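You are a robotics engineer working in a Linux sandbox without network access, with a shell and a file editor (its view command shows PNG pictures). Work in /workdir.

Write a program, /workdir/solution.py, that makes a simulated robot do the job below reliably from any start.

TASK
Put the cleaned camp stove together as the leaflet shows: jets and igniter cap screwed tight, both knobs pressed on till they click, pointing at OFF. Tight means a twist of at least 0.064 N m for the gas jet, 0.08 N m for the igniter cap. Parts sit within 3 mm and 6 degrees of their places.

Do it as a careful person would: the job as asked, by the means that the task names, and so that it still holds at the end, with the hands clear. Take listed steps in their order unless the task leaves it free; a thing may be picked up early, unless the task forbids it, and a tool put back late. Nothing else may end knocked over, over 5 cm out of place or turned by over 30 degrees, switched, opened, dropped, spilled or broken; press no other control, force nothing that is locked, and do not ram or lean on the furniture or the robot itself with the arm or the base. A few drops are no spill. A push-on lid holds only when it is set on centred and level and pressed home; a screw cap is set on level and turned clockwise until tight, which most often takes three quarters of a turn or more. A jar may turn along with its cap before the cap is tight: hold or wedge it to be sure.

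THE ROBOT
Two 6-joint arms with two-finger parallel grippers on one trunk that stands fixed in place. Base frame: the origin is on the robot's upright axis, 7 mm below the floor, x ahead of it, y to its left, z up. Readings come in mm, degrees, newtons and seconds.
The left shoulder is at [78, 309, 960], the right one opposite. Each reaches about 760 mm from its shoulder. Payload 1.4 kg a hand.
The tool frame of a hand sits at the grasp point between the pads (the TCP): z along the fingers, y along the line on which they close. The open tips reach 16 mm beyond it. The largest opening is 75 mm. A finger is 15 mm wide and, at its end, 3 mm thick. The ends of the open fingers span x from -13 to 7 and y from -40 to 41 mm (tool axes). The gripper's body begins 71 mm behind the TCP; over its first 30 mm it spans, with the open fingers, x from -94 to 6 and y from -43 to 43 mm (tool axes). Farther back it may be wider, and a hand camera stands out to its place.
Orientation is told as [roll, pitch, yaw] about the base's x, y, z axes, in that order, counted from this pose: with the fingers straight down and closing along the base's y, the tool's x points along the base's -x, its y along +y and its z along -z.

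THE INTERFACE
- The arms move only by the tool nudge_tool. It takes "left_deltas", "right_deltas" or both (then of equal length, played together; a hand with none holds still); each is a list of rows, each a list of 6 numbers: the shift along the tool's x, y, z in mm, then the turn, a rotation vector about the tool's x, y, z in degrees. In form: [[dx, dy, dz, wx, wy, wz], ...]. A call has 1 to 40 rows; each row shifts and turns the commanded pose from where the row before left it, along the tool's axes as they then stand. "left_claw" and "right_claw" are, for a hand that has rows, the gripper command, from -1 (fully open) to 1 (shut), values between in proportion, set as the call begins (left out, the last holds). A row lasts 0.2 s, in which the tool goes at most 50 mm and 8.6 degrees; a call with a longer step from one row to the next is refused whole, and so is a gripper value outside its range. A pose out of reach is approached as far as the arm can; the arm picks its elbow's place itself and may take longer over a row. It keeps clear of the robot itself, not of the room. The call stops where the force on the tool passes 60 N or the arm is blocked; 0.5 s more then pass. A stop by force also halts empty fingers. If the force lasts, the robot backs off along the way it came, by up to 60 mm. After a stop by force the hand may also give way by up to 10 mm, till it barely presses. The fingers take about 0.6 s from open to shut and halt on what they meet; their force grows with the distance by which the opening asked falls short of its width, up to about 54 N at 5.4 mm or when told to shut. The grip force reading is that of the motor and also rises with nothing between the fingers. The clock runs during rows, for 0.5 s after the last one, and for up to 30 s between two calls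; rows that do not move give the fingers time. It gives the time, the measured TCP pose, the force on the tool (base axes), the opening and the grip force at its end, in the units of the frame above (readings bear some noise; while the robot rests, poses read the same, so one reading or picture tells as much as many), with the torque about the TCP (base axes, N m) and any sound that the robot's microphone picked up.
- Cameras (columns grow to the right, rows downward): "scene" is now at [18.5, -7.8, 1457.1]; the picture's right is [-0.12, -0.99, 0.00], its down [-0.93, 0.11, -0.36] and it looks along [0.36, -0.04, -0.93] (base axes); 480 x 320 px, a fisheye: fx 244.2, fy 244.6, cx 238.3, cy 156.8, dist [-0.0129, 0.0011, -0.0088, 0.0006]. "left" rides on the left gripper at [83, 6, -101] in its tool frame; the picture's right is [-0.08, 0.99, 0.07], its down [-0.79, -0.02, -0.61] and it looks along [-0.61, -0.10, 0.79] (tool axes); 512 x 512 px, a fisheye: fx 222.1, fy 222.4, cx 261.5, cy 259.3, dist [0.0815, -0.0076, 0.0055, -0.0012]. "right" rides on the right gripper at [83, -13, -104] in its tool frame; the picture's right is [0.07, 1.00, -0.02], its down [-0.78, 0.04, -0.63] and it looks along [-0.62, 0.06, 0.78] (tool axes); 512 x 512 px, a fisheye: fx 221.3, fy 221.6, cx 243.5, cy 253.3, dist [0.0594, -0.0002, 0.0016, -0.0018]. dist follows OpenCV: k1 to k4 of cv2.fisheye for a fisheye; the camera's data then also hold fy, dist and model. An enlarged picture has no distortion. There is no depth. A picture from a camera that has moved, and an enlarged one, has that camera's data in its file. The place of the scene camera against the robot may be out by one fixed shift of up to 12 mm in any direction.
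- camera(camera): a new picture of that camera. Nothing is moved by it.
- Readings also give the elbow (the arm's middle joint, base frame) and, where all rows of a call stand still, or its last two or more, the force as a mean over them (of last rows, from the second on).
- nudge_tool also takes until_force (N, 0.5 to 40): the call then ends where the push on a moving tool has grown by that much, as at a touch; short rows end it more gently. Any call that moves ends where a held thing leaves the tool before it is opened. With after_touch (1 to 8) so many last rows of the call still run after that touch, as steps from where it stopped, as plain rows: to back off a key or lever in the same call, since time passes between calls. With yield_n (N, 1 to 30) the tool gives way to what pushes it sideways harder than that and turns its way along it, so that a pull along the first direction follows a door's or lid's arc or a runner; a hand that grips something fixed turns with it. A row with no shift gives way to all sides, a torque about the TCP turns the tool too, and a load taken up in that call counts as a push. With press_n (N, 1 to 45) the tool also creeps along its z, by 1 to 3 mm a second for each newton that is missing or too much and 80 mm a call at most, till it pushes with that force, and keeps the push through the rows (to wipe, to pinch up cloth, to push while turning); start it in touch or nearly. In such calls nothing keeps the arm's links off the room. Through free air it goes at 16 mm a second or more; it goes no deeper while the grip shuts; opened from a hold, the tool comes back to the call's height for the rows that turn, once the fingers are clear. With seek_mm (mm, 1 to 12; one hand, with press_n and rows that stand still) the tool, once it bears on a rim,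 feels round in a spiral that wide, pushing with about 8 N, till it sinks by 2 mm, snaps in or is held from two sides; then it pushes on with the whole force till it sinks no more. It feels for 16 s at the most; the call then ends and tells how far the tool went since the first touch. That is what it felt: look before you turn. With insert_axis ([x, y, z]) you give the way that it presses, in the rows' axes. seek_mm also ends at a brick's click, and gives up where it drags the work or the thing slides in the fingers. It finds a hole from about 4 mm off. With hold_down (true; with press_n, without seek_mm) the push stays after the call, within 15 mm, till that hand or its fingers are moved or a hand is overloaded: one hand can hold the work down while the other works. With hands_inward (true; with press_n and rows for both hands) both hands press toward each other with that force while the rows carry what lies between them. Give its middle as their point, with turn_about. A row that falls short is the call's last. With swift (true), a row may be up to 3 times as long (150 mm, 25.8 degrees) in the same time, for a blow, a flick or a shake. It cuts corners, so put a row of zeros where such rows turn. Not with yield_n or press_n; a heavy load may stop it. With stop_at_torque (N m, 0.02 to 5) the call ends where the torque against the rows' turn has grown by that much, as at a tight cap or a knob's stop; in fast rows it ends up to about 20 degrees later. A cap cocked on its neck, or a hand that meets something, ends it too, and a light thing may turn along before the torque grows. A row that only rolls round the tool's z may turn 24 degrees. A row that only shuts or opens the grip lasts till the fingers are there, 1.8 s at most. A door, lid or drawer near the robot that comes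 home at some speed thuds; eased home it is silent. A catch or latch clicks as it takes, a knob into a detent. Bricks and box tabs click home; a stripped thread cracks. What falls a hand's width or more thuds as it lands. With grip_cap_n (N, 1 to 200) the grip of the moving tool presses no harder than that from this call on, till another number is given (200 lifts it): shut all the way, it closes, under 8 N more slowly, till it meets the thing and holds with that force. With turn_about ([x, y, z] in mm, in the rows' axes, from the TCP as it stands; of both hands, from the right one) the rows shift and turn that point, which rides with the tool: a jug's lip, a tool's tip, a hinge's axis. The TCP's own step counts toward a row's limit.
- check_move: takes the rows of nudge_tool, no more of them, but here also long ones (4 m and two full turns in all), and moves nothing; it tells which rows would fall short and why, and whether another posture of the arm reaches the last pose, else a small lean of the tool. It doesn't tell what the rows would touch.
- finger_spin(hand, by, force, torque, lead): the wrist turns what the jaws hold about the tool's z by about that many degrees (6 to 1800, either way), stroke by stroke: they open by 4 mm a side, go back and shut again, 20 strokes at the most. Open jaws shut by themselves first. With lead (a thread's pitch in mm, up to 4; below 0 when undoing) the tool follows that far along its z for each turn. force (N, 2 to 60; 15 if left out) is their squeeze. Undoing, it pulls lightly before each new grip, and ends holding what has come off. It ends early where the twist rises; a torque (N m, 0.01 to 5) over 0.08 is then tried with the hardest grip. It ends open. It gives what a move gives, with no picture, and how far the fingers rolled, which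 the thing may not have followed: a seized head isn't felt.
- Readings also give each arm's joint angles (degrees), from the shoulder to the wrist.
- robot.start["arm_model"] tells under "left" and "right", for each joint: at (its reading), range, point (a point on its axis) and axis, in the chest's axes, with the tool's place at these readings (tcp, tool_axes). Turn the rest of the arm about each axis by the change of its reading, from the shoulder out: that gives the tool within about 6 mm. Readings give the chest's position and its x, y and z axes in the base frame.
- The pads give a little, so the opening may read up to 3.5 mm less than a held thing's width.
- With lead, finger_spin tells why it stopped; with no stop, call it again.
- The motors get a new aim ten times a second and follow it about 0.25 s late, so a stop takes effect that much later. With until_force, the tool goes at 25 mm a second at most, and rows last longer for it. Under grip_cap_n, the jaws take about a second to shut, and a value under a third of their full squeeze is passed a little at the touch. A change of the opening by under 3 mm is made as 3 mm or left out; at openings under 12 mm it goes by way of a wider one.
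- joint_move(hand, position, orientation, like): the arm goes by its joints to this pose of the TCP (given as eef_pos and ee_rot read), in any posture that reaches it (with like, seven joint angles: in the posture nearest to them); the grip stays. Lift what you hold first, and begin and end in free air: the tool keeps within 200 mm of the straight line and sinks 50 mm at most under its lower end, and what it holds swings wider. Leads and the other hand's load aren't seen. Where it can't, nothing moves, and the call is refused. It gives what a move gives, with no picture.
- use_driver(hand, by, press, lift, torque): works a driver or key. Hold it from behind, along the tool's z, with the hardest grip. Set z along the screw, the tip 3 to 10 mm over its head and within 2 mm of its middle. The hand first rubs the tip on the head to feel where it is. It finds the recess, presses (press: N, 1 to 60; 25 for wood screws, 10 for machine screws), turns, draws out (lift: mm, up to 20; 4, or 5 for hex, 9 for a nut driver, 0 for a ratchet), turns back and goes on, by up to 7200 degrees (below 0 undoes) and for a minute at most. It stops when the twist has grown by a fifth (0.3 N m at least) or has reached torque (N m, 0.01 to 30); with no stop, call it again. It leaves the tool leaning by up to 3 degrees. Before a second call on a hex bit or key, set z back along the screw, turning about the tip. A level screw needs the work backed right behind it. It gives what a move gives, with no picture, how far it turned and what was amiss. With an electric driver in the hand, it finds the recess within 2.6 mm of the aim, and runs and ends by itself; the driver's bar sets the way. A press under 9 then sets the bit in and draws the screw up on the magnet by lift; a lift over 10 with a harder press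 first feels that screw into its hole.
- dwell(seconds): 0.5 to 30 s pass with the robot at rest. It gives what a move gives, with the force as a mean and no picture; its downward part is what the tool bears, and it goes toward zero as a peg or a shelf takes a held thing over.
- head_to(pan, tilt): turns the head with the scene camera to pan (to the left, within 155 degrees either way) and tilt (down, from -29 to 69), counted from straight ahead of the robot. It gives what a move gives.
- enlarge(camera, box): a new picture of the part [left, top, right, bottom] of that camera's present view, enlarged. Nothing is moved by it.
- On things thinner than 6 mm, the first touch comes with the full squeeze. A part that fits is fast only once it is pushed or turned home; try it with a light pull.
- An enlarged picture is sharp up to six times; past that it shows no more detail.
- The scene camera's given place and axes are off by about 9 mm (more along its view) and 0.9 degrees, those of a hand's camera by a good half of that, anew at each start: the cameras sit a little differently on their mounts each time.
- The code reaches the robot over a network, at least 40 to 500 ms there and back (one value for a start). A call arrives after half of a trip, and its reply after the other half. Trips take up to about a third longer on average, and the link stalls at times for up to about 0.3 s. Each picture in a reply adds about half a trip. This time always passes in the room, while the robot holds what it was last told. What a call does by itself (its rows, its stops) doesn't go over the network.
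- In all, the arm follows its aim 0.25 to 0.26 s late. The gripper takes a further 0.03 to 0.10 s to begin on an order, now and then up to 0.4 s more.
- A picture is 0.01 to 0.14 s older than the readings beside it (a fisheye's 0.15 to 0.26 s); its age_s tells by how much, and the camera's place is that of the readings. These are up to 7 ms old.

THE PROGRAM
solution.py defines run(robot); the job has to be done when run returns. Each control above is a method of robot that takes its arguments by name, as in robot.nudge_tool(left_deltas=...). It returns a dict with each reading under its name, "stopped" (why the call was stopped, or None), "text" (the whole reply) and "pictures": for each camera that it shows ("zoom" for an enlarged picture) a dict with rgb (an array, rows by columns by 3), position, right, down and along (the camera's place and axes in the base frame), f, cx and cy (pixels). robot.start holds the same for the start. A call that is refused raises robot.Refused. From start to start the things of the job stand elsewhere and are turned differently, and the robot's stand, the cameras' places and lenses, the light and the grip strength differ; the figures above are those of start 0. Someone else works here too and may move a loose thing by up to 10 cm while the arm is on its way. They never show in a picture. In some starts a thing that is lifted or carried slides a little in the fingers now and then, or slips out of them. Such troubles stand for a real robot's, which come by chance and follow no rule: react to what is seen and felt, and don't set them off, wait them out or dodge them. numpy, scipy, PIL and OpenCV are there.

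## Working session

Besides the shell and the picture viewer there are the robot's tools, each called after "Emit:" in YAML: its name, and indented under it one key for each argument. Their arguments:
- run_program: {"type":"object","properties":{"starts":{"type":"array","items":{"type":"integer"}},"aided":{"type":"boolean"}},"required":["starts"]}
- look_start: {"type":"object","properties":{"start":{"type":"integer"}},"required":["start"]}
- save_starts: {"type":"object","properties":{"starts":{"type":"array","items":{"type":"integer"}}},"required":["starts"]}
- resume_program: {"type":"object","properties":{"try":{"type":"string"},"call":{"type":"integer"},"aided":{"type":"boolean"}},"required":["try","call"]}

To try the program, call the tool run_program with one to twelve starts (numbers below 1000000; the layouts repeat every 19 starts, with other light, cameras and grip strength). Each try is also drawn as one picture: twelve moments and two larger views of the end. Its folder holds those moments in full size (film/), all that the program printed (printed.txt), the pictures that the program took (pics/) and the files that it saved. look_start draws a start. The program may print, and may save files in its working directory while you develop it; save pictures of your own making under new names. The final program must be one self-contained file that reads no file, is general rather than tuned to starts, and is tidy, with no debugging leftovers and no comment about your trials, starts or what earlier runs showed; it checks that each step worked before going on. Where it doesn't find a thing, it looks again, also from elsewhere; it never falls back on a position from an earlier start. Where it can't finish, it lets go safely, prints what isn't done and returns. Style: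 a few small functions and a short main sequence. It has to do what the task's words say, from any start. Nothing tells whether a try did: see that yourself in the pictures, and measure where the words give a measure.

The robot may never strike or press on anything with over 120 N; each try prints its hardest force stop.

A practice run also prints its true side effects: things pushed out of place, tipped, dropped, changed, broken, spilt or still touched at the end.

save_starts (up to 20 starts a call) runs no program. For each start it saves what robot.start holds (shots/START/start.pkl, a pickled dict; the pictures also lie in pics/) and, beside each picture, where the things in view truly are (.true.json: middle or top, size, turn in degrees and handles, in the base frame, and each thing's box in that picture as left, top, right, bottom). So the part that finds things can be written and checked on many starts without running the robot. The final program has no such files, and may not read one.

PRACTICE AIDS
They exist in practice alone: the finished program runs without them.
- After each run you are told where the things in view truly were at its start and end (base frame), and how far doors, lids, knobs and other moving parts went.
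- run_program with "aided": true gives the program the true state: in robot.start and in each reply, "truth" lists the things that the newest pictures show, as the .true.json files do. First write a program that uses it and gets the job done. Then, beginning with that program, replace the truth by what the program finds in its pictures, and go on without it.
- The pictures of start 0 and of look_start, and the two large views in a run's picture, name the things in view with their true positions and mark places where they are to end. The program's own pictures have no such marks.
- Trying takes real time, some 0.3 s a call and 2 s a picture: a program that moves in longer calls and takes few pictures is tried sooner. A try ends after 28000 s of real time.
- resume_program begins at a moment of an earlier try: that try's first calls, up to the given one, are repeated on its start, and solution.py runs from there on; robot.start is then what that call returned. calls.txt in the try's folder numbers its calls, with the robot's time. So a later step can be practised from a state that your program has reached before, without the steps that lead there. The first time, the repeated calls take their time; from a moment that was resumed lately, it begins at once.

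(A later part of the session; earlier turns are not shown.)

```bash
cd /workdir && cat src/c_vision.py
```

```text
# ------------------------------------------------------------------ vision

class View:
    """A picture with its lens, its camera's pose and the things that block its sight."""

    def __init__(self, picture, pose, blockers=()):
        self.pose, self.blockers = pose, list(blockers)
        self.focal = np.float32([picture["f"], picture.get("fy", picture["f"])])
        self.centre = np.float32([picture["cx"], picture["cy"]])
        self.fisheye = picture.get("model") == "fisheye"
        self.warp = np.float32([*picture["dist"][::-1], 1]) if self.fisheye else None
        self.rgb = cv2.GaussianBlur(np.float32(picture["rgb"]), (0, 0), 0.6 if self.fisheye else 0.9)

    def lens(self, local):
        """The pixels of points in the camera's frame."""
        if not self.fisheye:
            return local[..., :2] / np.maximum(local[..., 2:], 1) * self.focal + self.centre
        off_axis = np.hypot(local[..., :1], local[..., 1:2]) + 1e-6
        angle = np.arctan2(off_axis, local[..., 2:])
        angle = np.where(angle < 1.08, angle * np.polyval(self.warp, angle ** 2), 9)
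        return local[..., :2] / off_axis * angle * self.focal + self.centre

    def project(self, points):
        return self.lens(apply(inv(self.pose), points))

    def covers(self, pixels):
        rows, columns = self.rgb.shape[:2]
        u, v = pixels[..., 0], pixels[..., 1]
        return (u > 3) & (v > 3) & (u < columns - 4) & (v < rows - 4)

    def blocked(self, points):
        hidden = np.zeros(len(points), bool)
        for shape, pose in self.blockers:
            ends = apply(inv(pose), np.r_[points, [at(self.pose)]])
            if shape.overlaps(ends):
                hidden |= shape.hides(ends[:-1], ends[-1])
        return hidden


def camera_pose(picture):
    pose = shift(*picture["position"])
    pose[:3, :3] = Rotation.from_matrix(np.c_[picture["right"], picture["down"], picture["along"]]).as_matrix()
    return pose


def lookup(image, pixels):
    return cv2.remap(image, np.float32(pixels), None, cv2.INTER_LINEAR, borderMode=cv2.BORDER_REPLICATE)


def straddle(view, shape, poses, margin, rim_only):
    """Pixels so far inside and outside the shape's edges, and whether the picture has them, for batches of poses."""
    middle = poses[len(poses) // 2]
    eye = apply(inv(middle), at(view.pose))
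    points, ways = shape.outline(eye)
    aside = margin * unit(np.cross(ways, points - eye))
    if rim_only:
        aside *= np.subtract(*(shape.hides(points + way, eye, np.inf) for way in (aside, -aside)), dtype=int)[:, None]
    chosen = np.flatnonzero(aside.any(axis=1))
    chosen = chosen[::1 + len(chosen) // 120]
    probes = np.float32(np.r_[(points + aside)[chosen], (points - aside)[chosen]])
    for batch in np.array_split(np.float32(inv(view.pose) @ poses), 1 + len(poses) // 2000):
        pixels = view.lens(probes @ batch[:, :3, :3].transpose(0, 2, 1) + batch[:, None, :3, 3])
        inside, outside = np.split(pixels, 2, axis=1)
        yield inside, outside, view.covers(inside) & view.covers(outside)


def contrast(view, shape, poses, margin):
    """For each pose, how well the picture shows the shape's tint inside its outline and not outside (-1 to 1)."""
    tint = np.log(view.rgb + 12) @ np.float32(shape.tint)
    return np.concatenate([(seen * np.tanh(lookup(tint, inside) - lookup(tint, outside))).mean(axis=1)
                           for inside, outside, seen in straddle(view, shape, poses, margin, True)])


def alignment(view, shape, poses, margin):
    """For each pose, how well the picture's edges run along the shape's (-1 to 1)."""
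    down, right = np.gradient(np.log(view.rgb + 12), axis=(0, 1))
    grain = ((right + 1j * down) ** 2).sum(axis=2)
    grain = np.float32(np.dstack([grain.real, grain.imag]) / (np.abs(grain)[..., None] + 0.001))
    grain = cv2.GaussianBlur(grain, (0, 0), margin / 4)
    return np.concatenate([(seen * (lookup(grain, (inside + outside) / 2) @ (1, 1j))
                            * (unit(inside - outside) @ (1, -1j)) ** 2).real.mean(axis=1)
                           for inside, outside, seen in straddle(view, shape, poses, margin, False)])


def sweep(view, shape, pose, reach, step, yaws=(0,), margin=None, count=1, allowed=None):
    """The likeliest poses of a shape within reach of a pose, on the level, as (score, pose)."""
    line = np.arange(-(reach // step), reach // step + 1) * step
    moves = np.array([(x, y, 0) for x in line for y in line])
    if allowed:
        moves = moves[allowed(at(pose) + moves)]
    found = []
    for yaw in yaws:
        poses = np.tile(about(at(pose), spin(yaw)) @ pose, (len(moves), 1, 1))
        poses[:, :3, 3] += moves
        scores = (contrast if shape.tint else alignment)(view, shape, poses, margin or step)
        for _ in range(count):
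            best = scores.argmax()
            found.append((scores[best], poses[best].copy()))
            scores[norm(moves - moves[best], axis=1) < 20] = -1
    kept = []
    for score, pose in sorted(found, key=lambda item: -item[0]):
        if all(norm(at(pose) - at(other)) >= 20 for _, other in kept):
            kept.append((score, pose))
    return kept[:count]


class Trace:
    """The picture's edges near a shape's outline, found along the outline's normals."""

    def __init__(self, view, shape, pose, blur):
        points, ways = shape.outline(apply(inv(pose), at(view.pose)))
        world, ways = apply(pose, points), ways @ pose[:3, :3].T
        aside = 0.6 * unit(np.cross(ways, world - at(view.pose)))
        seen = view.covers(view.project(world))
        seen[seen] = ~(view.blocked((world + aside)[seen]) | view.blocked((world - aside)[seen]))
        self.view, self.points, world = view, points[seen], world[seen]
        if not seen.any():
            return
        self.pixels = view.project(world)
        self.normals = unit(view.project(world + 0.05 * ways[seen]) - self.pixels)[:, ::-1] * (1, -1)
        per_mm = view.focal[0] / np.median(norm(world - at(view.pose), axis=1))
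        self.blur = max(blur * per_mm, 0.7 if view.fisheye else 1.0)
        self.offsets, self.strengths = self._peaks(int(3 * self.blur) + 3)

    def _peaks(self, reach):
        steps = np.arange(-reach, reach + 1)
        line = self.pixels[:, None] + steps[:, None] * self.normals[:, None]
        along = 1.2 * self.normals[:, None, ::-1] * (1, -1)
        colour = sum(lookup(self.view.rgb, line + k * along) for k in (-1, 0, 1)) / 3
        slope = norm(colour[:, 2:] - colour[:, :-2], axis=2)
        a, b, c = slope[:, :-2], slope[:, 1:-1], slope[:, 2:]
        strength = np.maximum((b > a) * (b >= c) * b / (colour[:, 2:-2].mean(axis=2) + 20) - 0.06, 0)
        offsets = steps[2:-2] + np.clip((a - c) / np.minimum(2 * (a - 2 * b + c), -1e-6), -0.5, 0.5)
        return offsets, strength / (strength + 0.3)

    def match(self, pose, pivot):
        """Each point's way to its edge in blur widths, the trust in it, and its rate with the pose."""
        world = apply(pose, self.points)
        pixels = self.view.project(world)
        gaps = (self.offsets - ((pixels - self.pixels) * self.normals).sum(axis=1, keepdims=True)) / self.blur
        shares = self.strengths * np.exp(-gaps ** 2 / 2)
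        total = shares.sum(axis=1) + 1e-9
        rate = np.stack([((self.view.project(world + 0.01 * axis) - pixels) * self.normals).sum(axis=1)
                         for axis in np.eye(3)], axis=1) / (0.01 * self.blur)
        rate[norm(rate, axis=1) > 1e3] = 0
        return (shares * gaps).sum(axis=1) / total, total / (total + 0.15), \
            np.c_[rate, np.radians(np.cross(world - pivot, rate))]


def fit(views, shape, pose, spread, blurs, pivot=None, start=None):
    """Settle a shape on the pictures' edges. Gives its pose and the share of its outline that was found.

    The pose is expected within the spread (shift, then turn about the pivot); blurs are the search widths in mm.
    """
    pivot = at(pose) if pivot is None else pivot
    stiffness = np.diag(4 / np.square(spread, dtype=float))
    change = np.zeros(6) if start is None else untwist(about(-pivot, start @ inv(pose)))
    for blur in blurs:
        traces = [Trace(view, shape, about(pivot, twist(change)) @ pose, blur) for view in views]
        traces = [trace for trace in traces if len(trace.points)]
        if not traces:
            return pose, 0.0
        for _ in range(5):
            matches = [trace.match(about(pivot, twist(change)) @ pose, pivot + change[:3]) for trace in traces]
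            gap, trust, rate = map(np.concatenate, zip(*matches))
            weighted = rate.T * trust
            change += 1.3 * np.linalg.solve(weighted @ rate + stiffness, weighted @ gap - stiffness @ change)
    return about(pivot, twist(change)) @ pose, trust.sum() / (len(trust) + 5)


def hunt(views, shape, pose, spread, blurs, pivot=None, tries=12):
    """The best of several fits that begin at random places within the spread."""
    pivot = at(pose) if pivot is None else pivot
    starts = [None] + [about(pivot, twist(0.8 * RANDOM.normal(size=6) * spread)) @ pose for _ in range(tries - 1)]
    return max((fit(views, shape, pose, spread, blurs, pivot, start) for start in starts), key=lambda item: item[1])
```

```bash
cd /workdir && cat src/d_arm.py src/e_survey.py
```

```text
# --------------------------------------------------------------------- arm

JOINTS = [0, 1, 3, 4, 5, 6]
STRAIGHT_ELBOW = 14.0
FRICTION_LAG = np.array([0.25, 0.7, 0.15, 0.25, 0.3, 0.25])
STIFFNESS = np.array([80, 80, 80, 10, 10, 10])  # N m per radian
CAMERA_RADIUS = 26
MILD_SQUEEZE, FULL_SQUEEZE = 28, 200
LONGEST_LEAD = 225  # a command farther beyond the tool counts as a blocked arm


class Camera:
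    """Takes pictures; a subclass tells where the camera truly is and what blocks its sight."""

    def __init__(self, robot, name):
        self.robot, self.name = robot, name
        self.picture = robot.start["pictures"][name]

    def wide_view(self):
        self.picture = self.robot.camera(camera=self.name)["pictures"][self.name]
        return self.view(self.picture)

    def close_view(self, point, radius):
        """An enlarged picture of what lies within the radius of a point."""
        wide = View(self.picture, self.eye())
        rows, columns = wide.rgb.shape[:2]
        half = np.clip(wide.focal[0] * radius / norm(point - at(wide.pose)), 36, 150)
        u, v = np.clip(wide.project(point), half, (columns - half, rows - half))
        box = [int(edge) for edge in (u - half, v - half, u + half, v + half)]
        return self.view(self.robot.enlarge(camera=self.name, box=box)["pictures"]["zoom"])


class Head(Camera):
    """The scene camera."""

    def __init__(self, robot):
        super().__init__(robot, "scene")
        self.correction = np.eye(4)

    def eye(self):
        return self.correction @ camera_pose(self.picture)

    def view(self, picture):
        return View(picture, self.correction @ camera_pose(picture))

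    def face(self, pan, tilt):
        self.robot.head_to(pan=pan, tilt=tilt)
        return self.wide_view()


class Arm(Camera):
    """An arm with its hand camera. Joint angles are true ones: the readings plus the offsets."""

    def __init__(self, robot, name):
        super().__init__(robot, name)
        self.reply = robot.start
        model = robot.start["arm_model"][name]
        chest = shift(*robot.start["chest position"])
        self.zero = np.array(model["at"])[JOINTS]
        self.low, self.high = np.array(model["range"])[JOINTS].T
        self.low[2] = STRAIGHT_ELBOW + 12
        self.pivots = apply(chest, model["point"])[JOINTS]
        self.axes = unit(np.array(model["axis"])[JOINTS])
        self.screws = np.zeros((6, 4, 4))
        self.screws[:, :3, :3] = np.cross(np.eye(3), self.axes[:, None])
        self.screws[:, :3, 3] = np.cross(self.pivots, self.axes)
        self.rest = chest @ shift(*model["tcp"])
        self.rest[:3, :3] = Rotation.from_matrix(np.transpose(model["tool_axes"])).as_matrix()
        self.base = np.eye(4)
        self.offsets = self.lead = self.sag = np.zeros(6)
        self.weight, self.heard = 0, ""
        self.read = self.sent = self.zero
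        self.told_mount = self.seen_mount = self.mount = inv(self.told_pose()) @ camera_pose(self.picture)

    def reading(self, name):
        return np.array(self.reply[f"{self.name}_{name}"])

    def told_pose(self):
        return tool_pose(np.r_[self.reading("eef_pos"), self.reading("ee_rot")])

    def chain(self, angles):
        """The tool's pose and its rates of shift and turn with each joint, per radian. Takes stacks too."""
        turns = np.radians(angles - self.zero)[..., None, None]
        links = np.eye(4) + np.sin(turns) * self.screws + (1 - np.cos(turns)) * (self.screws @ self.screws)
        frames = np.stack(list(accumulate(np.moveaxis(links, -3, 0), np.matmul)), axis=-3)
        pose, frames = self.base @ frames[..., -1, :, :] @ self.rest, (self.base @ frames)[..., :3, :]
        axes = np.einsum("...jab,jb->...ja", frames[..., :3], self.axes)
        pivots = np.einsum("...jab,jb->...ja", frames[..., :3], self.pivots) + frames[..., 3]
        return pose, np.concatenate([np.cross(axes, at(pose)[..., None, :] - pivots), axes], -1).swapaxes(-1, -2)

    def forward(self, angles):
        return self.chain(angles)[0]

    def solve(self, goal, angles=(0, 40, 80, 50, 90, 0), margin=2.0):
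        """The joint angles that come nearest to a pose, in position first, and their miss. Takes stacks too."""
        low, high = self.low + self.offsets + margin, self.high + self.offsets - margin
        angles = np.zeros(goal.shape[:-2] + (6,)) + angles
        for _ in range(30):
            pose, rates = self.chain(angles)
            rates[..., 3:, :] *= 60
            turn = Rotation.from_matrix((goal @ inv(pose))[..., :3, :3]).as_rotvec()
            miss = np.concatenate([at(goal) - at(pose), 60 * turn], -1)
            damping = (30 + 60 * norm(miss, axis=-1)[..., None, None]) * np.eye(6)
            for _ in range(3):
                back = rates.swapaxes(-1, -2)
                step = np.degrees(np.linalg.solve(back @ rates + damping, back @ miss[..., None])[..., 0])
                rates = rates * np.where(step > 0, angles < high, angles > low)[..., None, :]
            step *= 20 / np.abs(step).max(axis=-1, keepdims=True, initial=20)
            angles = np.clip(angles + step, low, high)
            if np.abs(step).max() < 0.003:
                break
        return angles, norm(miss, axis=-1)

    def note(self, told):
        self.read = self.solve(self.base @ told, self.reading("joint angles")[JOINTS], margin=-20)[0]

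    @property
    def angles(self):
        return self.read + self.offsets

    @property
    def aim(self):
        return self.sent + self.offsets - self.lead - self.sag

    @property
    def pose(self):
        return self.forward(self.angles)

    @property
    def opening(self):
        return float(self.reading("opening"))

    @property
    def clicked(self):
        """Whether a push fit was heard to go home, and not to come off again."""
        return max(self.heard.rfind("snap"), self.heard.rfind("click")) > self.heard.rfind("pop")

    def eye(self):
        return self.pose @ self.mount

    def view(self, picture):
        self.note(camera_pose(picture) @ inv(self.told_mount))
        return View(picture, self.eye(), [(hand_shape(round(self.opening, 1)), self.pose)])

    def follow(self, path, rest=0, opening=None, squeeze=FULL_SQUEEZE, swift=False):
        """Go through joint angles, one row each, and rest for some rows."""
        rows, options = [], {"swift": swift}
        for angles in path:
            self.lead = np.clip(self.lead + 5 * (angles - self.aim), -FRICTION_LAG, FRICTION_LAG)
            self.sag = self.pushing(angles, self.weight * UP) - angles
            before, self.sent = self.sent, angles - self.offsets + self.lead + self.sag
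            rows += self._rows(before, self.sent, 3 if swift else 1)
        rows += [[0.0] * 6] * rest
        if opening is not None:
            options.update({f"{self.name}_claw": float(np.clip(1 - opening / 37.5, -1, 1)), "grip_cap_n": squeeze})
        for first in range(0, len(rows), 40):
            self.reply = self.robot.nudge_tool(**{f"{self.name}_deltas": rows[first:first + 40]}, **options)
            self.note(self.told_pose())
            self.heard += str(self.reply.get("heard") or "")
            if self.reply["stopped"] or "short" in self.reply["text"]:
                reason, goal = self.reply["stopped"], self.forward(self.aim)
                self.halt()
                if reason or norm(untwist(inv(goal) @ self.pose)) > 20:
                    raise Trouble(reason or "a pose was out of reach")
                return

    def _rows(self, start, end, speed):
        row = untwist(inv(self.forward(start)) @ self.forward(end))
        elbow = abs(end[2] - start[2]) / max(end[2], self.low[2])
        if max(norm(row[:3]) / 49, norm(row[3:]) / 8.5, 6 * elbow) < speed:
            return [row.tolist()]
        return self._rows(start, (start + end) / 2, speed) + self._rows((start + end) / 2, end, speed)

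    def halt(self):
        """Command the arm to where it is, so that its command is known again."""
        self.sent, self.lead, self.sag = self.read, np.zeros(6), np.zeros(6)
        with suppress(self.robot.Refused):
            self.reply = self.robot.joint_move(hand=self.name, position=self.reading("eef_pos").tolist(),
                                               orientation=self.reading("ee_rot").tolist(),
                                               like=self.reading("joint angles").tolist())
        self.note(self.told_pose())

    def route(self, goals, step=40.0, turn=8.0, angles=None):
        """Joint angles along straight lines through poses, a step of so many mm or degrees apart."""
        angles = self.aim if angles is None else angles
        path, stops = [], [tool_numbers(pose) for pose in (self.forward(angles), *goals)]
        for start, end in zip(stops, stops[1:]):
            count = int(max(norm((end - start)[:3]) / step, norm((end - start)[3:]) / turn)) + 1
            for numbers in np.linspace(start, end, count + 1)[1:]:
                angles = self.solve(tool_pose(numbers), angles)[0]
                path.append(angles)

    def move(self, *goals, step=40.0, **options):
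        self.follow(self.route(goals, step), **options)

    def glide(self, angles, rows, **options):
        self.follow(np.linspace(self.aim, angles, rows + 1)[1:], **options)

    def pushing(self, angles, force):
        """The aim that makes the tool push with a force where it is held up at these angles."""
        return angles + np.degrees(force @ self.chain(angles)[1][..., :3, :] / 1000 / STIFFNESS)

    def pressing(self, angles, force, longest_lead=LONGEST_LEAD):
        """The aim that presses down with a force, slanting outwards where the arm is too soft to do it straight."""
        point = at(self.forward(angles))
        outwards = unit((point - self.pivots[0]) * (1, 1, 0))
        for slant in np.arange(0, 0.55, 0.05):
            aim = self.pushing(angles, force * (slant * outwards - UP))
            if norm(at(self.forward(aim)) - point) < longest_lead:
                return aim
        raise Trouble(f"the {self.name} arm is too soft for this force")

    def weigh(self):
        """Learn from the tool's sagging what it bears."""
        aimed, firmer = (at(self.forward(aim))[2] for aim in (self.aim, self.pushing(self.aim, UP)))
        self.weight += (aimed - at(self.pose)[2]) / (firmer - aimed)
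        log("weight", self.weight, at(self.forward(self.aim)) - at(self.pose))

    def release(self, opening, rise):
        """Relax, open the fingers and draw them up."""
        self.weight = 0
        self.glide(self.angles, 2)
        self.follow([*[self.aim] * 4, *self.route([shift(0, 0, rise) @ self.pose], step=8)], rest=1, opening=opening)

    def holds(self, part):
        return -3.5 < self.opening - part.grip_width < 0.5

    def clearance(self, pose, opening, points):
        """How near the fingers or the camera would come to any of the points."""
        local = (points - at(pose)) @ pose[:3, :3]
        beside = np.r_[local[(local[:, 2] < 36) & (np.abs(local[:, :2] + (30, 0)) < 85).all(axis=1)], [(0, 0, 50)]]
        return min(norm(local - at(self.mount), axis=1).min() - CAMERA_RADIUS,
                   hand_shape(round(opening), filled=True).distance(beside))

    def park(self):
        """Lift the hand and take it aside, out of the scene camera's sight of the bench."""
        aside = hand_pose(self.pivots[0] * (0, 1.6, 0) + (270, 0, 960), 0, 0)
        if norm(at(aside) - at(self.pose)) > 40:
            self.move(shift(0, 0, max(0, at(aside)[2] - 40 - at(self.pose)[2])) @ self.pose, aside)

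    def heading(self, point):
        return bearing(point - self.pivots[0])

    def span(self, point):
        return norm((point - apply(self.base, self.pivots[0]))[..., :2], axis=-1)


def tool_pose(numbers):
    """The pose for x, y, z, roll, pitch and yaw as the robot tells them."""
    return twist([*numbers[:3], *Rotation.from_euler("xyz", numbers[3:], True).as_rotvec(True)]) @ FINGERS_DOWN


def tool_numbers(pose):
    return np.r_[at(pose), Rotation.from_matrix((pose @ FINGERS_DOWN)[:3, :3]).as_euler("xyz", True)]


def hand_pose(point, yaw, lean):
    """The tool's pose with the lowest edge of its fingertips at a point, leaning away from its camera."""
    turn = spin(yaw) @ twist([0, 0, 0, 0, -lean, 0]) @ FINGERS_DOWN
    middle, lowest = apply(turn, (0.3 + lean / 11, 0, 16)), apply(turn, (7, 0, 16))
    return shift(*(point - np.r_[middle[:2], lowest[2]])) @ turn
# ------------------------------------------------------------------ survey

BENCH = np.array([560.0, 0.0, 800.0])
GLANCES = [(0, 52), (20, 45), (-20, 60)]
PLAINEST_FIRST = ["igniter cap", "pan support", "flame ring", "burner cap", "gas knob", "burner head", "gas jet"]
LOOKS = [  # bearing beside the stove, distance short of it, height over it, yaw towards it, added lean
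    (0, 110, 150, 0, 0), (14, 70, 120, -45, 0), (6, 40, 70, -25, 15), (0, 20, 50, 0, 10),
    (-6, 40, 70, 25, 15), (-14, 70, 120, 45, 0), (0, 190, 60, 0, 0),
]


class Bench:
    """The robot's cameras and arms, and what it knows of the stove, the trays and the parts."""

    def __init__(self, robot):
        self.head, self.arms = Head(robot), [Arm(robot, "left"), Arm(robot, "right")]
        self.stove, self.leaflet, self.trays, self.parts = None, None, [], list_parts()
        self.level = BENCH[2]  # of the stove's top

    def placed(self, but=None):
        """The shapes and poses of the parts."""
        return [(part.shape, self.stove @ part.home if part.done else part.pose)
                for part in self.parts if part is not but and part.pose is not None]

    def things(self, but=None):
        return [(STOVE, self.stove), *((TRAY_WALLS, tray) for tray in self.trays), *self.placed(but)]

    def obstacles(self, but=None):
        return np.concatenate([apply(pose, shape.skin) for shape, pose in self.things(but)])

    def floor(self, points):
        """The height of the stove's top, of a tray's bottom or of the table, whichever is under each point."""
        over = [(np.abs(apply(inv(pose), points)[..., :2]) < half).all(axis=-1) for pose, half in
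                [(self.stove @ shift(0, -31), (167, 106)), *((tray, (177, 127)) for tray in self.trays)]]
        return at(self.stove)[2] + np.select(over, (0, TRAY_Z, TRAY_Z), TABLE_Z)

    def headroom(self, points):
        """How far the points stay in front of the leaflet's shelf, which overhangs the table."""
        return -apply(inv(self.leaflet), points)[:, 0].max()

    def nearer_arm(self, point):
        return min(self.arms, key=lambda arm: arm.span(point))

    def clear(self, but=None):
        for arm in self.arms:
            if arm is not but:
                arm.park()


def find_stove(bench):
    """The stove's pose by the scene camera, from its green control panel."""
    middle, guess = shift(0, -PANEL_Y), shift(*BENCH[:2], bench.level)
    spread = (15, 15, 15, 1, 1, 2) if bench.stove is None else (15, 15, 0.01, 0.01, 0.01, 2)
    for pan, tilt in GLANCES:
        bench.head.face(pan, tilt)
        overview = bench.head.close_view(BENCH, 420)
        for _, panel in sweep(overview, PANEL, guess @ middle, 330, 12, range(0, 180, 6), count=3):
            _, panel = sweep(overview, PANEL, panel, 16, 3, range(-6, 7))[0]
            view, fits = bench.head.close_view(apply(panel, (0, PANEL_Y, 0)), 250), []
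            for pose in (panel, panel @ inv(middle) @ spin(180) @ middle):
                view.blockers = [(part.shape, pose @ part.home) for part in bench.parts if part.done]
                fits.append(hunt([view], STOVE, pose, spread, (12, 8, 5, 3, 2, 1), tries=4))
            stove, score = max(fits, key=lambda item: item[1])
            log("stove", [round(s, 2) for _, s in fits])
            if score > 0.52:
                return stove
    raise Trouble("the stove is not in sight")


def find_oblong(head, shape, guess):
    """The pose of a tray or the leaflet, which stand about square to the robot, near a point."""
    view = head.close_view(guess + shape.skin.mean(axis=0), 310)
    _, pose = sweep(view, shape, shift(*guess), 100, 6, np.arange(-12, 12.1, 1.5), margin=9)[0]
    return levelled(hunt([view], shape, pose, (5, 5, 0.1, 0.1, 0.1, 2), (5, 3, 2), tries=6)[0])


def turned_to_arrow(view, knob):
    """The knob's pose with its arrow where the picture is brightest."""
    poses = [knob @ spin(yaw) for yaw in range(0, 360, 5)]
    shaft = np.linspace(ARROW[:2].mean(axis=0), ARROW[2], 8)[1:-2]
    return poses[lookup(view.rgb, [view.project(apply(pose, shaft)) for pose in poses]).sum(axis=(1, 2)).argmax()]


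def orient(view, part):
    """Turn the pose of a part with an ear or an arrow if the picture clearly shows that elsewhere."""
    def evidence(yaw):
        pose = part.pose @ spin(yaw)
        _, trust, _ = Trace(view, part.shape, pose, 0.7).match(pose, at(pose))
        return (trust - 0.42).sum() + 6 * (yaw == 0)

    if part.period == 360:
        part.pose = part.pose @ spin(max(range(0, 360, 3), key=evidence))


def spot(bench, view, part, around, reach):
    """Where within reach of a pose, on its level and clear of the other parts, the part stands: (score, pose)."""
    coarse = range(0, 90, 5) if part.period == 90 else (0,)
    fine = {0: (0,), 90: range(-3, 4), 360: range(0, 360, 10)}[part.period]
    taken = np.concatenate([np.zeros((1, 3))] + [apply(pose, shape.skin) for shape, pose in bench.placed(but=part)])

    def vacant(points):
        return (KDTree(taken[:, :2]).query(points[:, :2])[0] > max(0.7 * part.radius, 10)) \
            & (np.abs(bench.floor(points) - points[:, 2]) < 8)

    found = []
    for _, pose in sweep(view, part.shape, around, reach, 4, coarse, margin=2.5, count=4, allowed=vacant):
        tinted, pose = sweep(view, part.shape, pose, 4, 1, fine, margin=2)[0]
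        if part.kind == "gas knob":
            pose = turned_to_arrow(view, pose)
        pose, outlined = fit([view], part.shape, pose, (3, 3, 0.1, 0.1, 0.1, 5), (2, 1.2, 0.8))
        found.append((tinted + outlined, levelled(pose)))
    return max(found, key=lambda item: item[0])


def find_part(bench, part, tray_views):
    """Look for a part where it was, then on the trays, then everywhere from several sides: (pose, view)."""
    def places():
        yield [(view, tray @ shift(0, 0, TRAY_Z - TABLE_Z), 172) for view, tray in zip(tray_views, bench.trays)]
        for pan, tilt in GLANCES:
            bench.head.face(pan, tilt)
            floors = [bench.stove, bench.stove @ shift(0, 0, TABLE_Z), *bench.trays]
            yield [(bench.head.close_view(at(floor), 280), floor, 230) for floor in floors]

    if part.pose is not None:
        last, home = levelled(part.pose), at(bench.stove @ part.home)
        last[:3, 3] = home if norm(at(last) - home) < 25 else (*last[:2, 3], bench.floor(at(last)))
        view = bench.head.close_view(at(last), 150)
        view.blockers = bench.things(but=part)
        pose, score = hunt([view], part.shape, last, (3, 3, 0.1, 0.1, 0.1, 5), (3, 2, 1.2, 0.8), tries=5)
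        log("again", part.name, round(score, 2), error(part, pose))
        if score > 0.55:
            return levelled(pose), view
    for group in places():
        score, pose, view = max(((*spot(bench, view, part, floor, reach), view) for view, floor, reach in group),
                                key=lambda item: item[0])
        log("spot", part.name, round(score, 2), error(part, pose))
        if score > 1.12:
            return pose, view
    raise Trouble(f"the {part.name} is not in sight")


def survey(bench):
    """Find the stove, the trays and the loose parts by the scene camera."""
    bench.clear()
    stove = find_stove(bench)
    if bench.stove is None:
        upright = twist([0, 0, 0, *np.degrees(np.cross(stove[:3, 2], UP))])
        bench.head.correction = about(at(bench.head.eye()), upright)
        stove = bench.head.correction @ stove
        bench.level = at(stove)[2]
        log(anchor(stove))
    bench.stove = levelled(stove)
    _, y, z = apply(stove, (0, -20, 0))
    bench.leaflet = find_oblong(bench.head, LEAFLET, (BENCH[0] + 190, y, z + LEAFLET_Z))
    bench.trays = [find_oblong(bench.head, TRAY, (BENCH[0], y + aside, z + TABLE_Z)) for aside in (310, -310)]
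    tray_views = [bench.head.close_view(at(tray), 240) for tray in bench.trays]
    for part in sorted(bench.parts, key=lambda part: (PLAINEST_FIRST.index(part.kind), -part.radius)):
        if not part.done:
            part.pose, view = find_part(bench, part, tray_views)
            orient(view, part)


def sort_twins(bench):
    """Of two equal parts, give each the place that is handier for the arm on its side."""
    def stretch(parts, poses):
        return max(bench.nearer_arm(at(pose)).span(at(bench.stove @ part.home)) for part, pose in zip(parts, poses))

    for kind in ("gas jet", "pan support", "gas knob"):
        a, b = (part for part in bench.parts if part.kind == kind)
        a.pose, b.pose = min([(a.pose, b.pose), (b.pose, a.pose)], key=lambda poses: stretch((a, b), poses))


# ------------------------------------------------------------- calibration

def adjust(arm, sightings, stove):
    """Set the joint offsets, camera tilt and base pose that best explain how the arm saw the stove."""
    def misfit(x):
        arm.offsets, arm.mount = x[:6], twist([0, 0, 0, *x[6:9]]) @ arm.seen_mount
        arm.base = about(arm.pivots[0], twist(x[9:]))
        gaps = [untwist(inv(arm.forward(read + arm.offsets) @ arm.mount) @ stove @ inv(seen))
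                for read, seen in sightings]
        return np.r_[np.ravel(gaps / np.repeat((0.8, 0.15), 3)), x / np.repeat((3, 3, 0.4, 14, 0.4), 3)]

    misfit(least_squares(misfit, np.zeros(15), loss="soft_l1", f_scale=2).x)


def lookout(arm, middle, aside, short, height, yaw, more_lean):
    """A pose within reach from which the hand camera has the stove's middle in front of the fingers."""
    heading = arm.heading(middle) + aside
    for span in np.arange(arm.span(middle) - short, 200, -15):
        point = apply(shift(*arm.pivots[0, :2]) @ spin(heading), (span, 0, middle[2] + height))
        lean = bearing((height + 110, norm((middle - point)[:2]) + 100)) - 33 + more_lean
        pose = hand_pose(point, heading + yaw, min(lean, 40))
        if arm.solve(pose, margin=20)[1] < 1:
            break
    return pose


def mount_by_fingers(views, told_mount, opening):
    """The camera's pose on the tool, from where the fingers are in its pictures."""
    fingers, line = hand_shape(opening), np.arange(-15, 15.1, 1.5)
    for view in views:
        view.pose, view.blockers = told_mount, []
    poses = np.array([shift(*move) for move in product(line, repeat=3)])
    start = poses[sum(contrast(view, fingers, poses, 1.5) for view in views).argmax()]
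    pose, _ = fit(views, fingers, np.eye(4), (4, 4, 4, 0.1, 0.1, 0.1), (2, 1, 0.5, 0.2), at(told_mount), start)
    return inv(pose) @ told_mount


def calibrate(arm, stove):
    """Learn the arm's errors from views of the stove, and its camera's place from its fingers."""
    sightings, views = [], []
    for look in LOOKS:
        arm.move(lookout(arm, apply(stove, (0, -30, 0)), *look), opening=75, rest=1)
        views.append(arm.wide_view())
        eye = views[-1].pose
        seen, score = hunt(views[-1:], STOVE, stove, (14, 14, 14, 3, 3, 3), (12, 8, 5, 3, 2, 1, 0.5), at(eye),
                           tries=4 if len(sightings) > 1 else 16)
        if score > 0.53:
            sightings.append((arm.read, inv(eye) @ seen))
            adjust(arm, sightings, stove)
    if len(sightings) < 4:
        raise Trouble(f"the {arm.name} hand's camera does not make out the stove")
    arm.seen_mount = mount_by_fingers(views, arm.told_mount, arm.opening)
    adjust(arm, sightings, stove)
    arm.park()
```

```bash
cd /workdir && cat src/f_handle.py
```

```text
# ---------------------------------------------------------------- planning

LEANS = np.arange(0, 45, 5)


@dataclass
class Transfer:
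    cost: float
    arm: Arm
    grasp: np.ndarray  # the tool's pose in the part's frame
    turn: np.ndarray  # about the upright, at the goal, as the part's symmetry allows
    spot: np.ndarray = None  # the goal, if it is not the part's home


def strain(arm, poses, openings, points):
    """How awkward each pose of the tool is, with the opening that it needs and the one that it wants.

    The strain is infinite where the pose is out of reach or the hand meets one of the points.
    """
    angles, miss = arm.solve(poses, margin=3)
    slack = np.minimum(angles - arm.offsets - arm.low, arm.high + arm.offsets - angles)
    costs = np.exp(-slack / (6, 6, 12, 6, 6, 6)) @ (4, 4, 10, 4, 4, 4) + (angles[:, 5] / 70) ** 2
    costs += np.where(miss < 0.5, tilt_of(poses @ FINGERS_DOWN) / 25, np.inf)
    points = points[norm(points - at(poses[0]), axis=1) < 190]
    for i in np.flatnonzero(miss < 0.5):
        needed, wanted = (arm.clearance(poses[i], opening, points) for opening in openings)
        costs[i] += 12 * np.exp(-needed / 2.5) + 6.5 * np.exp(-max(wanted, 0) / 2.5) if needed > -2 else np.inf
    return costs


def easiest_reach(arms, point, openings, obstacles, yaws=range(0, 360, 10), leans=LEANS):
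    """The arm and the pose with which the fingertips get to a point most easily."""
    poses = np.array([hand_pose(point, yaw, lean) for lean in leans for yaw in yaws])
    costs = np.array([strain(arm, poses, openings, obstacles) for arm in arms])
    if costs.min() == np.inf:
        raise Trouble("a place is out of reach")
    arm, pose = np.unravel_index(costs.argmin(), costs.shape)
    return arms[arm], poses[pose]


@lru_cache(None)
def grasps(part):
    """The ways to hold a part: the tool's pose in the part's frame for each lean and yaw."""
    yaws = range(0, 360, 90 if part.period == 90 else 10)
    return np.array([[spin(yaw) @ hand_pose(part.grip_point, 0, lean) for yaw in yaws] for lean in LEANS])


def surroundings(bench, part, pose):
    """The points that the hand has to keep clear of as it holds the part at a pose."""
    def beside(points):
        return points[norm((points - at(pose))[:, :2], axis=1) > part.radius + 1]

    points = bench.obstacles(but=part)
    if part.kind != "pan support" and norm(at(pose) - at(bench.stove @ part.home)) < 12:
        points = beside(points)
    return np.r_[points, beside(apply(pose, part.shape.skin))] if part.kind == "burner head" else points


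def grasp_costs(bench, part, pose, play):
    """The strain of holding the part at a pose, by arm, lean and yaw, with the fingers opening by so much play."""
    points = surroundings(bench, part, pose)
    poses, openings = (pose @ grasps(part)).reshape(-1, 4, 4), (part.grip_width + 4, part.grip_width + play)
    return np.reshape([strain(arm, poses, openings, points) for arm in bench.arms], (2, len(LEANS), -1))


def best_transfer(bench, part, taking, putting, spot=None):
    """The arm and the grasp that are easiest at both ends."""
    costs = taking[..., None] + putting[..., None, :]
    if part.period == 360:
        costs[..., np.eye(costs.shape[-1]) == 0] = np.inf
    arm, lean, take, put = np.unravel_index(costs.argmin(), costs.shape)
    turn = spin(360 * (put - take) / costs.shape[-1])
    return Transfer(costs.min(), bench.arms[arm], grasps(part)[lean, take], turn, spot)


def free_spot(bench, part, yaw, arms):
    """A roomy place on a tray or the stove, handy for the arms, where the part can stand at this yaw."""
    on_tray = list(product(range(-150, 151, 10), range(-100, 101, 10), [TRAY_Z - TABLE_Z]))
    on_stove = list(product(range(-135, 136, 10), [PANEL_Y], [0]))
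    spots = np.concatenate([apply(tray, on_tray) for tray in bench.trays])
    obstacles = bench.obstacles(but=part)
    obstacles = obstacles[obstacles[:, 2] > bench.floor(obstacles) + 1, :2]
    outline = apply(spin(yaw), part.shape.skin[::1 + len(part.shape.skin) // 150])
    if part.kind != "pan support":
        spots, outline = np.r_[spots, apply(bench.stove, on_stove)], np.r_[outline, outline[::4] / 3]
    room = KDTree(obstacles).query((spots[:, None] + outline)[..., :2], distance_upper_bound=20)[0].min(axis=1)
    stretch = np.max([np.abs(arm.span(spots) - 400) for arm in arms], axis=0)
    return shift(*spots[(60 * np.exp(-room / 5) + (stretch / 50) ** 2).argmin()]) @ spin(yaw)


def plan_transfer(bench, part, detour):
    """The part's next transfer: home, or to a stopover for a new grasp or the other hand, if that is worth a detour."""
    taking = grasp_costs(bench, part, part.pose, 14)
    for line in part.vain_grips:
        taking += 15 * (np.abs((part.pose @ grasps(part))[..., 1] @ line) > 0.993)
    putting = grasp_costs(bench, part, bench.stove @ part.home, 9)
    if part.screwed:
        putting = np.max([np.roll(putting, steps, axis=2) for steps in range(5)], axis=0)
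    choices = [best_transfer(bench, part, taking, putting)]
    if choices[0].cost > putting.min() + 2 + detour:
        for yaw, arms in product(range(0, part.period or 1, 30), ([bench.nearer_arm(at(part.pose))], bench.arms)):
            spot = free_spot(bench, part, yaw, arms)
            there = grasp_costs(bench, part, spot, 14)
            first = best_transfer(bench, part, taking, there, spot)
            first.cost = np.hypot(first.cost, best_transfer(bench, part, there, putting).cost) + detour
            choices.append(first)
    best = min(choices, key=lambda choice: choice.cost)
    log("PLAN", part.name, best.arm.name, round(choices[0].cost, 1), round(best.cost, 1), tool_numbers(part.pose @ best.grasp).round(), "HOME" if best.spot is None else "STOPOVER", tool_numbers((bench.stove @ part.home if best.spot is None else best.spot) @ best.turn @ best.grasp).round())
    if best.cost == np.inf:
        raise Trouble(f"no grasp brings the {part.name} to its place")
    return best


# ---------------------------------------------------------------- handling

FOUND = 0.45  # the least share of a part's outline that counts as seeing it
CONFIRMED = 0.27  # the same where its place is well known
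THREAD = 3 * 360


def travel(bench, arm, goal, load=((0, 0, 16),), **options):
    """Go up, across and down to a pose, with the load's points over everything and clear of the leaflet."""
    def aloft(pose, margin):
        points = apply(pose, load)
        back = min(0, bench.headroom(points) - margin) * bench.leaflet[:3, 0]
        return back, max(0, bench.obstacles()[:, 2].max() + 30 + 4 * arm.weight - points[:, 2].min()) * UP

    back, rise = aloft(arm.pose, 50)
    up, over = shift(*back + rise) @ arm.pose, shift(*np.add(*aloft(goal, 28))) @ goal
    descent = [shift(*share * (at(over) - at(goal))) @ goal for share in (1, 1, 0.4, 0.2, 0.07, 0, 0)]
    for stage in ([shift(*back + rise / 2) @ arm.pose, up], descent):
        arm.move(*stage, **options)
        log("stage", at(stage[-1]) - at(arm.forward(arm.aim)), at(arm.forward(arm.aim)) - at(arm.pose))
        if norm(at(arm.forward(arm.aim)) - at(arm.pose)) > 30:
            raise Trouble(f"the {arm.name} hand is held up on its way")


def trace_part(view, part, pose, doubt, turn):
    """The part's pose in a view, expected within so many mm and degrees of a pose, else looked for farther off."""
    middle, blurs = apply(pose, (0, 0, part.height / 2)), np.array([5, 3, 2, 1, 0.5, 0.25])
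    near, score = hunt([view], part.shape, pose, (doubt, doubt, doubt, 1, 1, turn), blurs[blurs <= doubt], middle, 5)
    if score < 0.6:
        spread = (9, 9, 7, 5, 5, 25 if part.kind == "gas knob" else 6)
        far, far_score = hunt([view], part.shape, pose, spread, blurs, middle, 20)
        if far_score > max(score, FOUND) + 0.08:
            return far
    if score < (FOUND if doubt > 3 else CONFIRMED):
        raise Trouble(f"the {part.name} is not where it was expected")
    return near


def sight(bench, part, pose, doubt=3):
    """Set the part's pose by the hand camera. Gives the view."""
    view = part.arm.close_view(apply(pose, (0, 0, part.height / 2)), 1.6 * part.radius + 12 + 2 * doubt)
    view.blockers += bench.things(but=part)
    part.pose = trace_part(view, part, pose, doubt, 0.7 * doubt)
    return view


def trace_stove(bench, views, pivot):
    """Set the stove's pose by views of a hand camera."""
    def attempt(spread, tries):
        for view in views:
            view.blockers[1:] = bench.placed()
        blurs = [blur for blur in (12, 8, 4, 2, 1, 0.5, 0.25) if blur <= spread[0]]
        return hunt(views, STOVE, levelled(bench.stove), spread, blurs, pivot, tries)

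    expected, near, far = bench.stove, (4, 4, 4, 0.4, 0.4, 0.8), (12, 12, 8, 1, 1, 4)
    stove, score = attempt(near, 1)
    if score < 0.6 or norm(at(stove) - at(expected)) > 5:
        bench.stove, _ = max((stove, score), attempt(far, 10), key=lambda item: item[1])
        stove, score = attempt(near, 3)
    if score < 0.46:
        bench.stove = expected
        raise Trouble("the stove is not where it was expected")
    bench.stove = stove


def inspect(bench, part, at_home=False):
    """Set the poses of the stove and of a part over it from the same pictures. Gives the view of the part."""
    if at_home:
        part.pose = bench.stove @ part.home
    middle = apply(part.pose, (0, 0, part.height / 4))
    views = [part.arm.wide_view(), part.arm.close_view(middle, 1.3 * part.radius + 24)]
    trace_stove(bench, views, middle)
    views[1].blockers[1:] = bench.things(but=part)
    turn = 8 if at_home and part.kind == "gas knob" else 2
    part.pose = trace_part(views[1], part, bench.stove @ part.home if at_home else part.pose, 3, turn)
    return views[1]


def misplacement(bench, part):
    """How far the part is from its home: aside, above, and in degrees of tilt or turn."""
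    pose = inv(bench.stove @ part.home) @ part.pose
    turn = wrap(yaw_of(pose), part.period) if part.period else 0
    return norm(at(pose)[:2]), at(pose)[2], np.hypot(turn, tilt_of(pose))


def approach(bench, part, grasp):
    """Bring the open hand over the part and see how it stands."""
    planned = part.pose
    bench.clear(but=part.arm)
    travel(bench, part.arm, shift(0, 0, part.grip_depth + 20) @ planned @ grasp, opening=75)
    orient(sight(bench, part, planned, doubt=7), part)
    if part.period and abs(yaw_of(inv(planned) @ part.pose)) > 20:
        raise Trouble(f"the {part.name} is turned another way")


def grip(bench, part, grasp):
    """Lower the fingers round the part and shut them."""
    arm = part.arm
    aim, miss, obstacles = levelled(part.pose) @ grasp, np.zeros(3), surroundings(bench, part, part.pose)
    opening = max(part.grip_width + np.arange(6, 15, 2),
                  key=lambda width: min((width - part.grip_width) / 2, arm.clearance(aim, width, obstacles) + 2))
    part.vain_grips.append(aim[:, 1])
    arm.move(shift(0, 0, part.grip_depth + 5) @ aim, step=8, opening=opening, rest=1)
    for _ in range(6):
        arm.move(shift(0, 0, 5 + 1.6 * max(0, -miss[2])) @ aim, aim, step=5, rest=1)
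        sight(bench, part, levelled(part.pose))
        miss = at(levelled(part.pose) @ grasp) - at(arm.pose)
        log("seen", part.name, error(part, part.pose), "to go", miss)
        if norm(miss) < 2.6:
            break
        aim = shift(*0.6 * miss) @ aim
    if norm(miss) > 5:
        raise Trouble(f"the fingers do not get round the {part.name}")
    arm.follow([], rest=4, opening=0)
    if not arm.holds(part):
        raise Trouble(f"the fingers have not shut on the {part.name} alone")
    part.vain_grips, arm.heard = [], ""


def pull_off(part):
    """Pull harder and harder on a gripped knob until it is heard to come off."""
    arm, start = part.arm, part.arm.aim
    try:
        for force in range(3, 31, 3):
            arm.glide(arm.pressing(start, -force, longest_lead=180), 2, rest=1)
            log("pull", force, at(arm.pose), at(arm.forward(arm.aim)), ft(arm))
            if "pop" in arm.heard:
                return
        raise Trouble(f"the {part.name} does not come off again")
    finally:
        arm.glide(start, 6, rest=2)


def lift(bench, part):
    """Pull lightly on the gripped part. Tells whether it comes up, or else is fast in its place already."""
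    arm, start = part.arm, part.arm.pose
    arm.weight = part.weight
    arm.move(shift(0, 0, 30) @ start, step=10, rest=2)
    aside, _, askew = misplacement(bench, part)
    if part.rest > 0 and aside < 15 and norm(at(arm.pose) - at(start)) < 12:
        if part.screwed or askew < 2.5:
            return False
        pull_off(part)
    if not arm.holds(part):
        raise Trouble(f"the {part.name} is not in the hand")
    if part.weight:
        arm.weigh()
    part.pose = arm.pose @ inv(start) @ part.pose
    sight(bench, part, part.pose)
    log("held", arm.opening, error(part, part.pose), "rose", at(arm.pose) - at(start))
    return True


def carry(bench, part, goal):
    """Take the held part to a pose."""
    held = inv(part.arm.pose) @ part.pose
    try:
        travel(bench, part.arm, goal @ inv(held), apply(held, part.shape.skin), step=30)
    finally:
        part.pose = part.arm.pose @ held


def lower(part, goal, height):
    """Bring the held part down on a pose from so high above it, and press it on lightly."""
    arm = part.arm
    held, lag = inv(arm.pose) @ part.pose, 0.9 * np.clip(arm.aim - arm.angles, -3, 3)
    path = arm.route([shift(0, 0, height) @ goal @ inv(held), goal @ inv(held)], step=4, angles=arm.angles) + lag
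    arm.follow([*path, *np.linspace(path[-1], arm.pushing(path[-1], -3 * UP), 4)[1:]], rest=1)
    part.pose = arm.pose @ held


def let_go(part):
    """Open the fingers and raise them over the part; over a knob so far that the camera sees its arrow."""
    part.arm.release(part.grip_width + 9, part.grip_depth + (36 if part.kind == "gas knob" else 14))


def set_down(bench, part, spot):
    carry(bench, part, shift(0, 0, 12) @ spot)
    lower(part, spot, 6)
    part.pose = levelled(part.pose)
    part.pose[2, 3] = spot[2, 3]
    let_go(part)


def seat(bench, part, turn):
    """Set the held part on its home, lifting and correcting until it has dropped in."""
    arm, target, bias = part.arm, shift(0, 0, part.rest) @ part.home @ turn, np.zeros(3)
    clear = part.entry - part.rest + 4
    carry(bench, part, bench.stove @ shift(0, 0, clear + 9) @ target)
    for attempt in range(10):
        inspect(bench, part)
        log("hover", rel(bench, part, turn))
        lower(part, shift(*bias) @ bench.stove @ target, clear)
        inspect(bench, part)
        log("lowered", rel(bench, part, turn), ft(arm))
        aside, above, askew = misplacement(bench, part)
        play = min(1.5 + 0.15 * attempt, 2.2) if part.kind == "burner cap" else 2.6
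        if aside < play and above < max(part.rest + 1.7, 3) and askew < 3:
            return
        bias += (at(bench.stove @ target) - at(part.pose)) * (0.4, 0.4, 0)
        held = inv(arm.pose) @ part.pose
        arm.move(shift(0, 0, 6) @ arm.pose, *(shift(*bias) @ bench.stove @ shift(0, 0, clear + extra) @ target @ inv(held)
                                              for extra in (14, 6)), step=10, rest=1)
        part.pose = arm.pose @ held
    raise Trouble(f"the {part.name} does not drop into its place")


def widest_stroke(bench, part):
    """Joint angles along the longest clockwise swing of the hand about the part."""
    home = bench.stove @ part.home
    free = grasp_costs(bench, part, home, 8)[bench.arms.index(part.arm)] < 10
    runs = [(np.roll(row[::-1], first + 1).argmin(), -lean, first)
            for lean, row in enumerate(free) for first in range(len(row))]
    length, lean, first = max(runs)
    if length < 4:
        raise Trouble(f"there is no room to turn the {part.name}")
    spare = max(0, length - 19) // 2
    home[:2, 3] = part.pose[:2, 3]
    return part.arm.solve(home @ grasps(part)[-lean, first - np.arange(spare, length - spare)])[0]


def swing_back(part, stroke):
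    """Open the fingers and swing them round the part to the start of the stroke."""
    arm = part.arm
    here = np.abs(stroke[:, 5] - arm.angles[5]).argmin()
    onto = arm.route([arm.forward(stroke[here])], angles=arm.angles)
    arm.follow([arm.angles] * 2 + [*onto, *stroke[:here:2][::-1]], rest=2, opening=part.grip_width + 8, swift=True)


def regrip(bench, part, stroke, squeeze):
    """Swing back along a stroke, see where the part now stands and grip it afresh. Gives the next stroke."""
    for _ in range(3):
        swing_back(part, stroke)
        inspect(bench, part, at_home=True)
        log("regrip", rel(bench, part))
        stroke = widest_stroke(bench, part)
        swing_back(part, stroke)
        part.arm.follow([], rest=4, opening=0, squeeze=squeeze)
        if part.arm.holds(part):
            return stroke
    raise Trouble(f"the fingers miss the {part.name}")


def run_down(bench, part):
    """Start the held part on its thread and spin it most of the way down."""
    arm = part.arm
    start = arm.route([about(at(part.pose), spin(-yaw)) @ arm.pose for yaw in range(5, 41, 5)], angles=arm.angles)
    with suppress(Trouble):
        arm.follow(arm.pushing(start, -3 * UP))
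    stroke, steps_left = widest_stroke(bench, part), (THREAD - 60) // 10
    log("stroke", len(stroke), tool_numbers(arm.forward(stroke[0])), tool_numbers(arm.forward(stroke[-1])))
    while steps_left > 3:
        stroke = regrip(bench, part, stroke, MILD_SQUEEZE)
        with suppress(Trouble):
            arm.follow(stroke[1:steps_left + 1], swift=True)
        steps_left -= len(stroke) - 1


def twists_along(part, stroke, limit=np.inf):
    """The twists against the hand, about the part's axis, along a stroke that ends where they pass a limit."""
    arm, twists = part.arm, []
    offs = [apply(inv(arm.forward(stroke[0])), at(arm.pose))[0]]  # dev
    for angles in stroke[2::2]:
        arm.follow([angles], rest=2)
        lever = (at(arm.pose) - at(part.pose)) / 1000
        twists.append((arm.reading("moment") + np.cross(lever, arm.reading("force")))[2])
        offs.append(apply(inv(arm.forward(angles)), at(arm.pose))[0])  # dev
        if len(twists) > 1 and np.mean(twists[-2:]) > limit:
            break
    log("twist", np.array(twists), "off", np.round(offs), arm.opening)
    return twists


def tighten(bench, part):
    """Turn the part on until the fingers slip on it with enough twist, in more than one fresh grip."""
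    arm, needed = part.arm, TIGHT[part.kind]
    stroke, felt = widest_stroke(bench, part), [0] * 6
    swing_back(part, stroke)
    friction = np.mean(twists_along(part, stroke[:13]))
    for _ in range(14 + THREAD // (10 * len(stroke))):
        stroke = regrip(bench, part, stroke, 6000 * needed / part.radius)
        down = misplacement(bench, part)[1] < 1.2
        with suppress(Trouble):
            felt += twists_along(part, stroke, friction + 0.7 * needed)
            if down and arm.holds(part) and min(np.median(felt[-6:]), np.mean(felt[-2:])) > friction + needed:
                return
    raise Trouble(f"the {part.name} does not get tight")


def touch(arm, pose):
    """Set the fingertips down on what lies at a pose, correcting the aim in the air first."""
    aim = pose
    for height in (7, 5, *[-2] * 7):
        arm.move(shift(0, 0, height + 10) @ aim, shift(0, 0, height) @ aim, step=4, rest=1)
        miss = at(pose) + max(height, 0) * UP - at(arm.pose)
        log("on top", miss)
        if height < 0 and norm(miss[:2]) < 1.6 and miss[2] > -3:
            break
        aim = shift(*0.6 * miss) @ aim
    if norm(miss[:2]) > 3:
        raise Trouble(f"the {arm.name} fingertips do not land where they should")


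def press_on(bench, part):
    """Press the knob down with the shut fingertips until it is heard to click."""
    arm, top = easiest_reach([part.arm], apply(part.pose, part.height * UP), (0, 0), bench.obstacles(but=part))
    arm.move(shift(0, 0, 18) @ top, shift(0, 0, 10) @ top, step=7, opening=0, rest=3)
    try:
        touch(arm, top)
        resting = arm.aim
        for force in range(12, 61, 6):
            arm.glide(arm.pressing(resting, force), 3, rest=1)
            log("press", force, at(arm.pose) - at(top), arm.reading("force"))
            if arm.clicked:
                log("snap at", force, ft(arm))
                return
        raise Trouble(f"the {part.name} does not click")
    finally:
        arm.glide(arm.solve(top, arm.angles)[0], 7)
        arm.move(shift(0, 0, 16) @ top, step=8, rest=1, opening=45)
```

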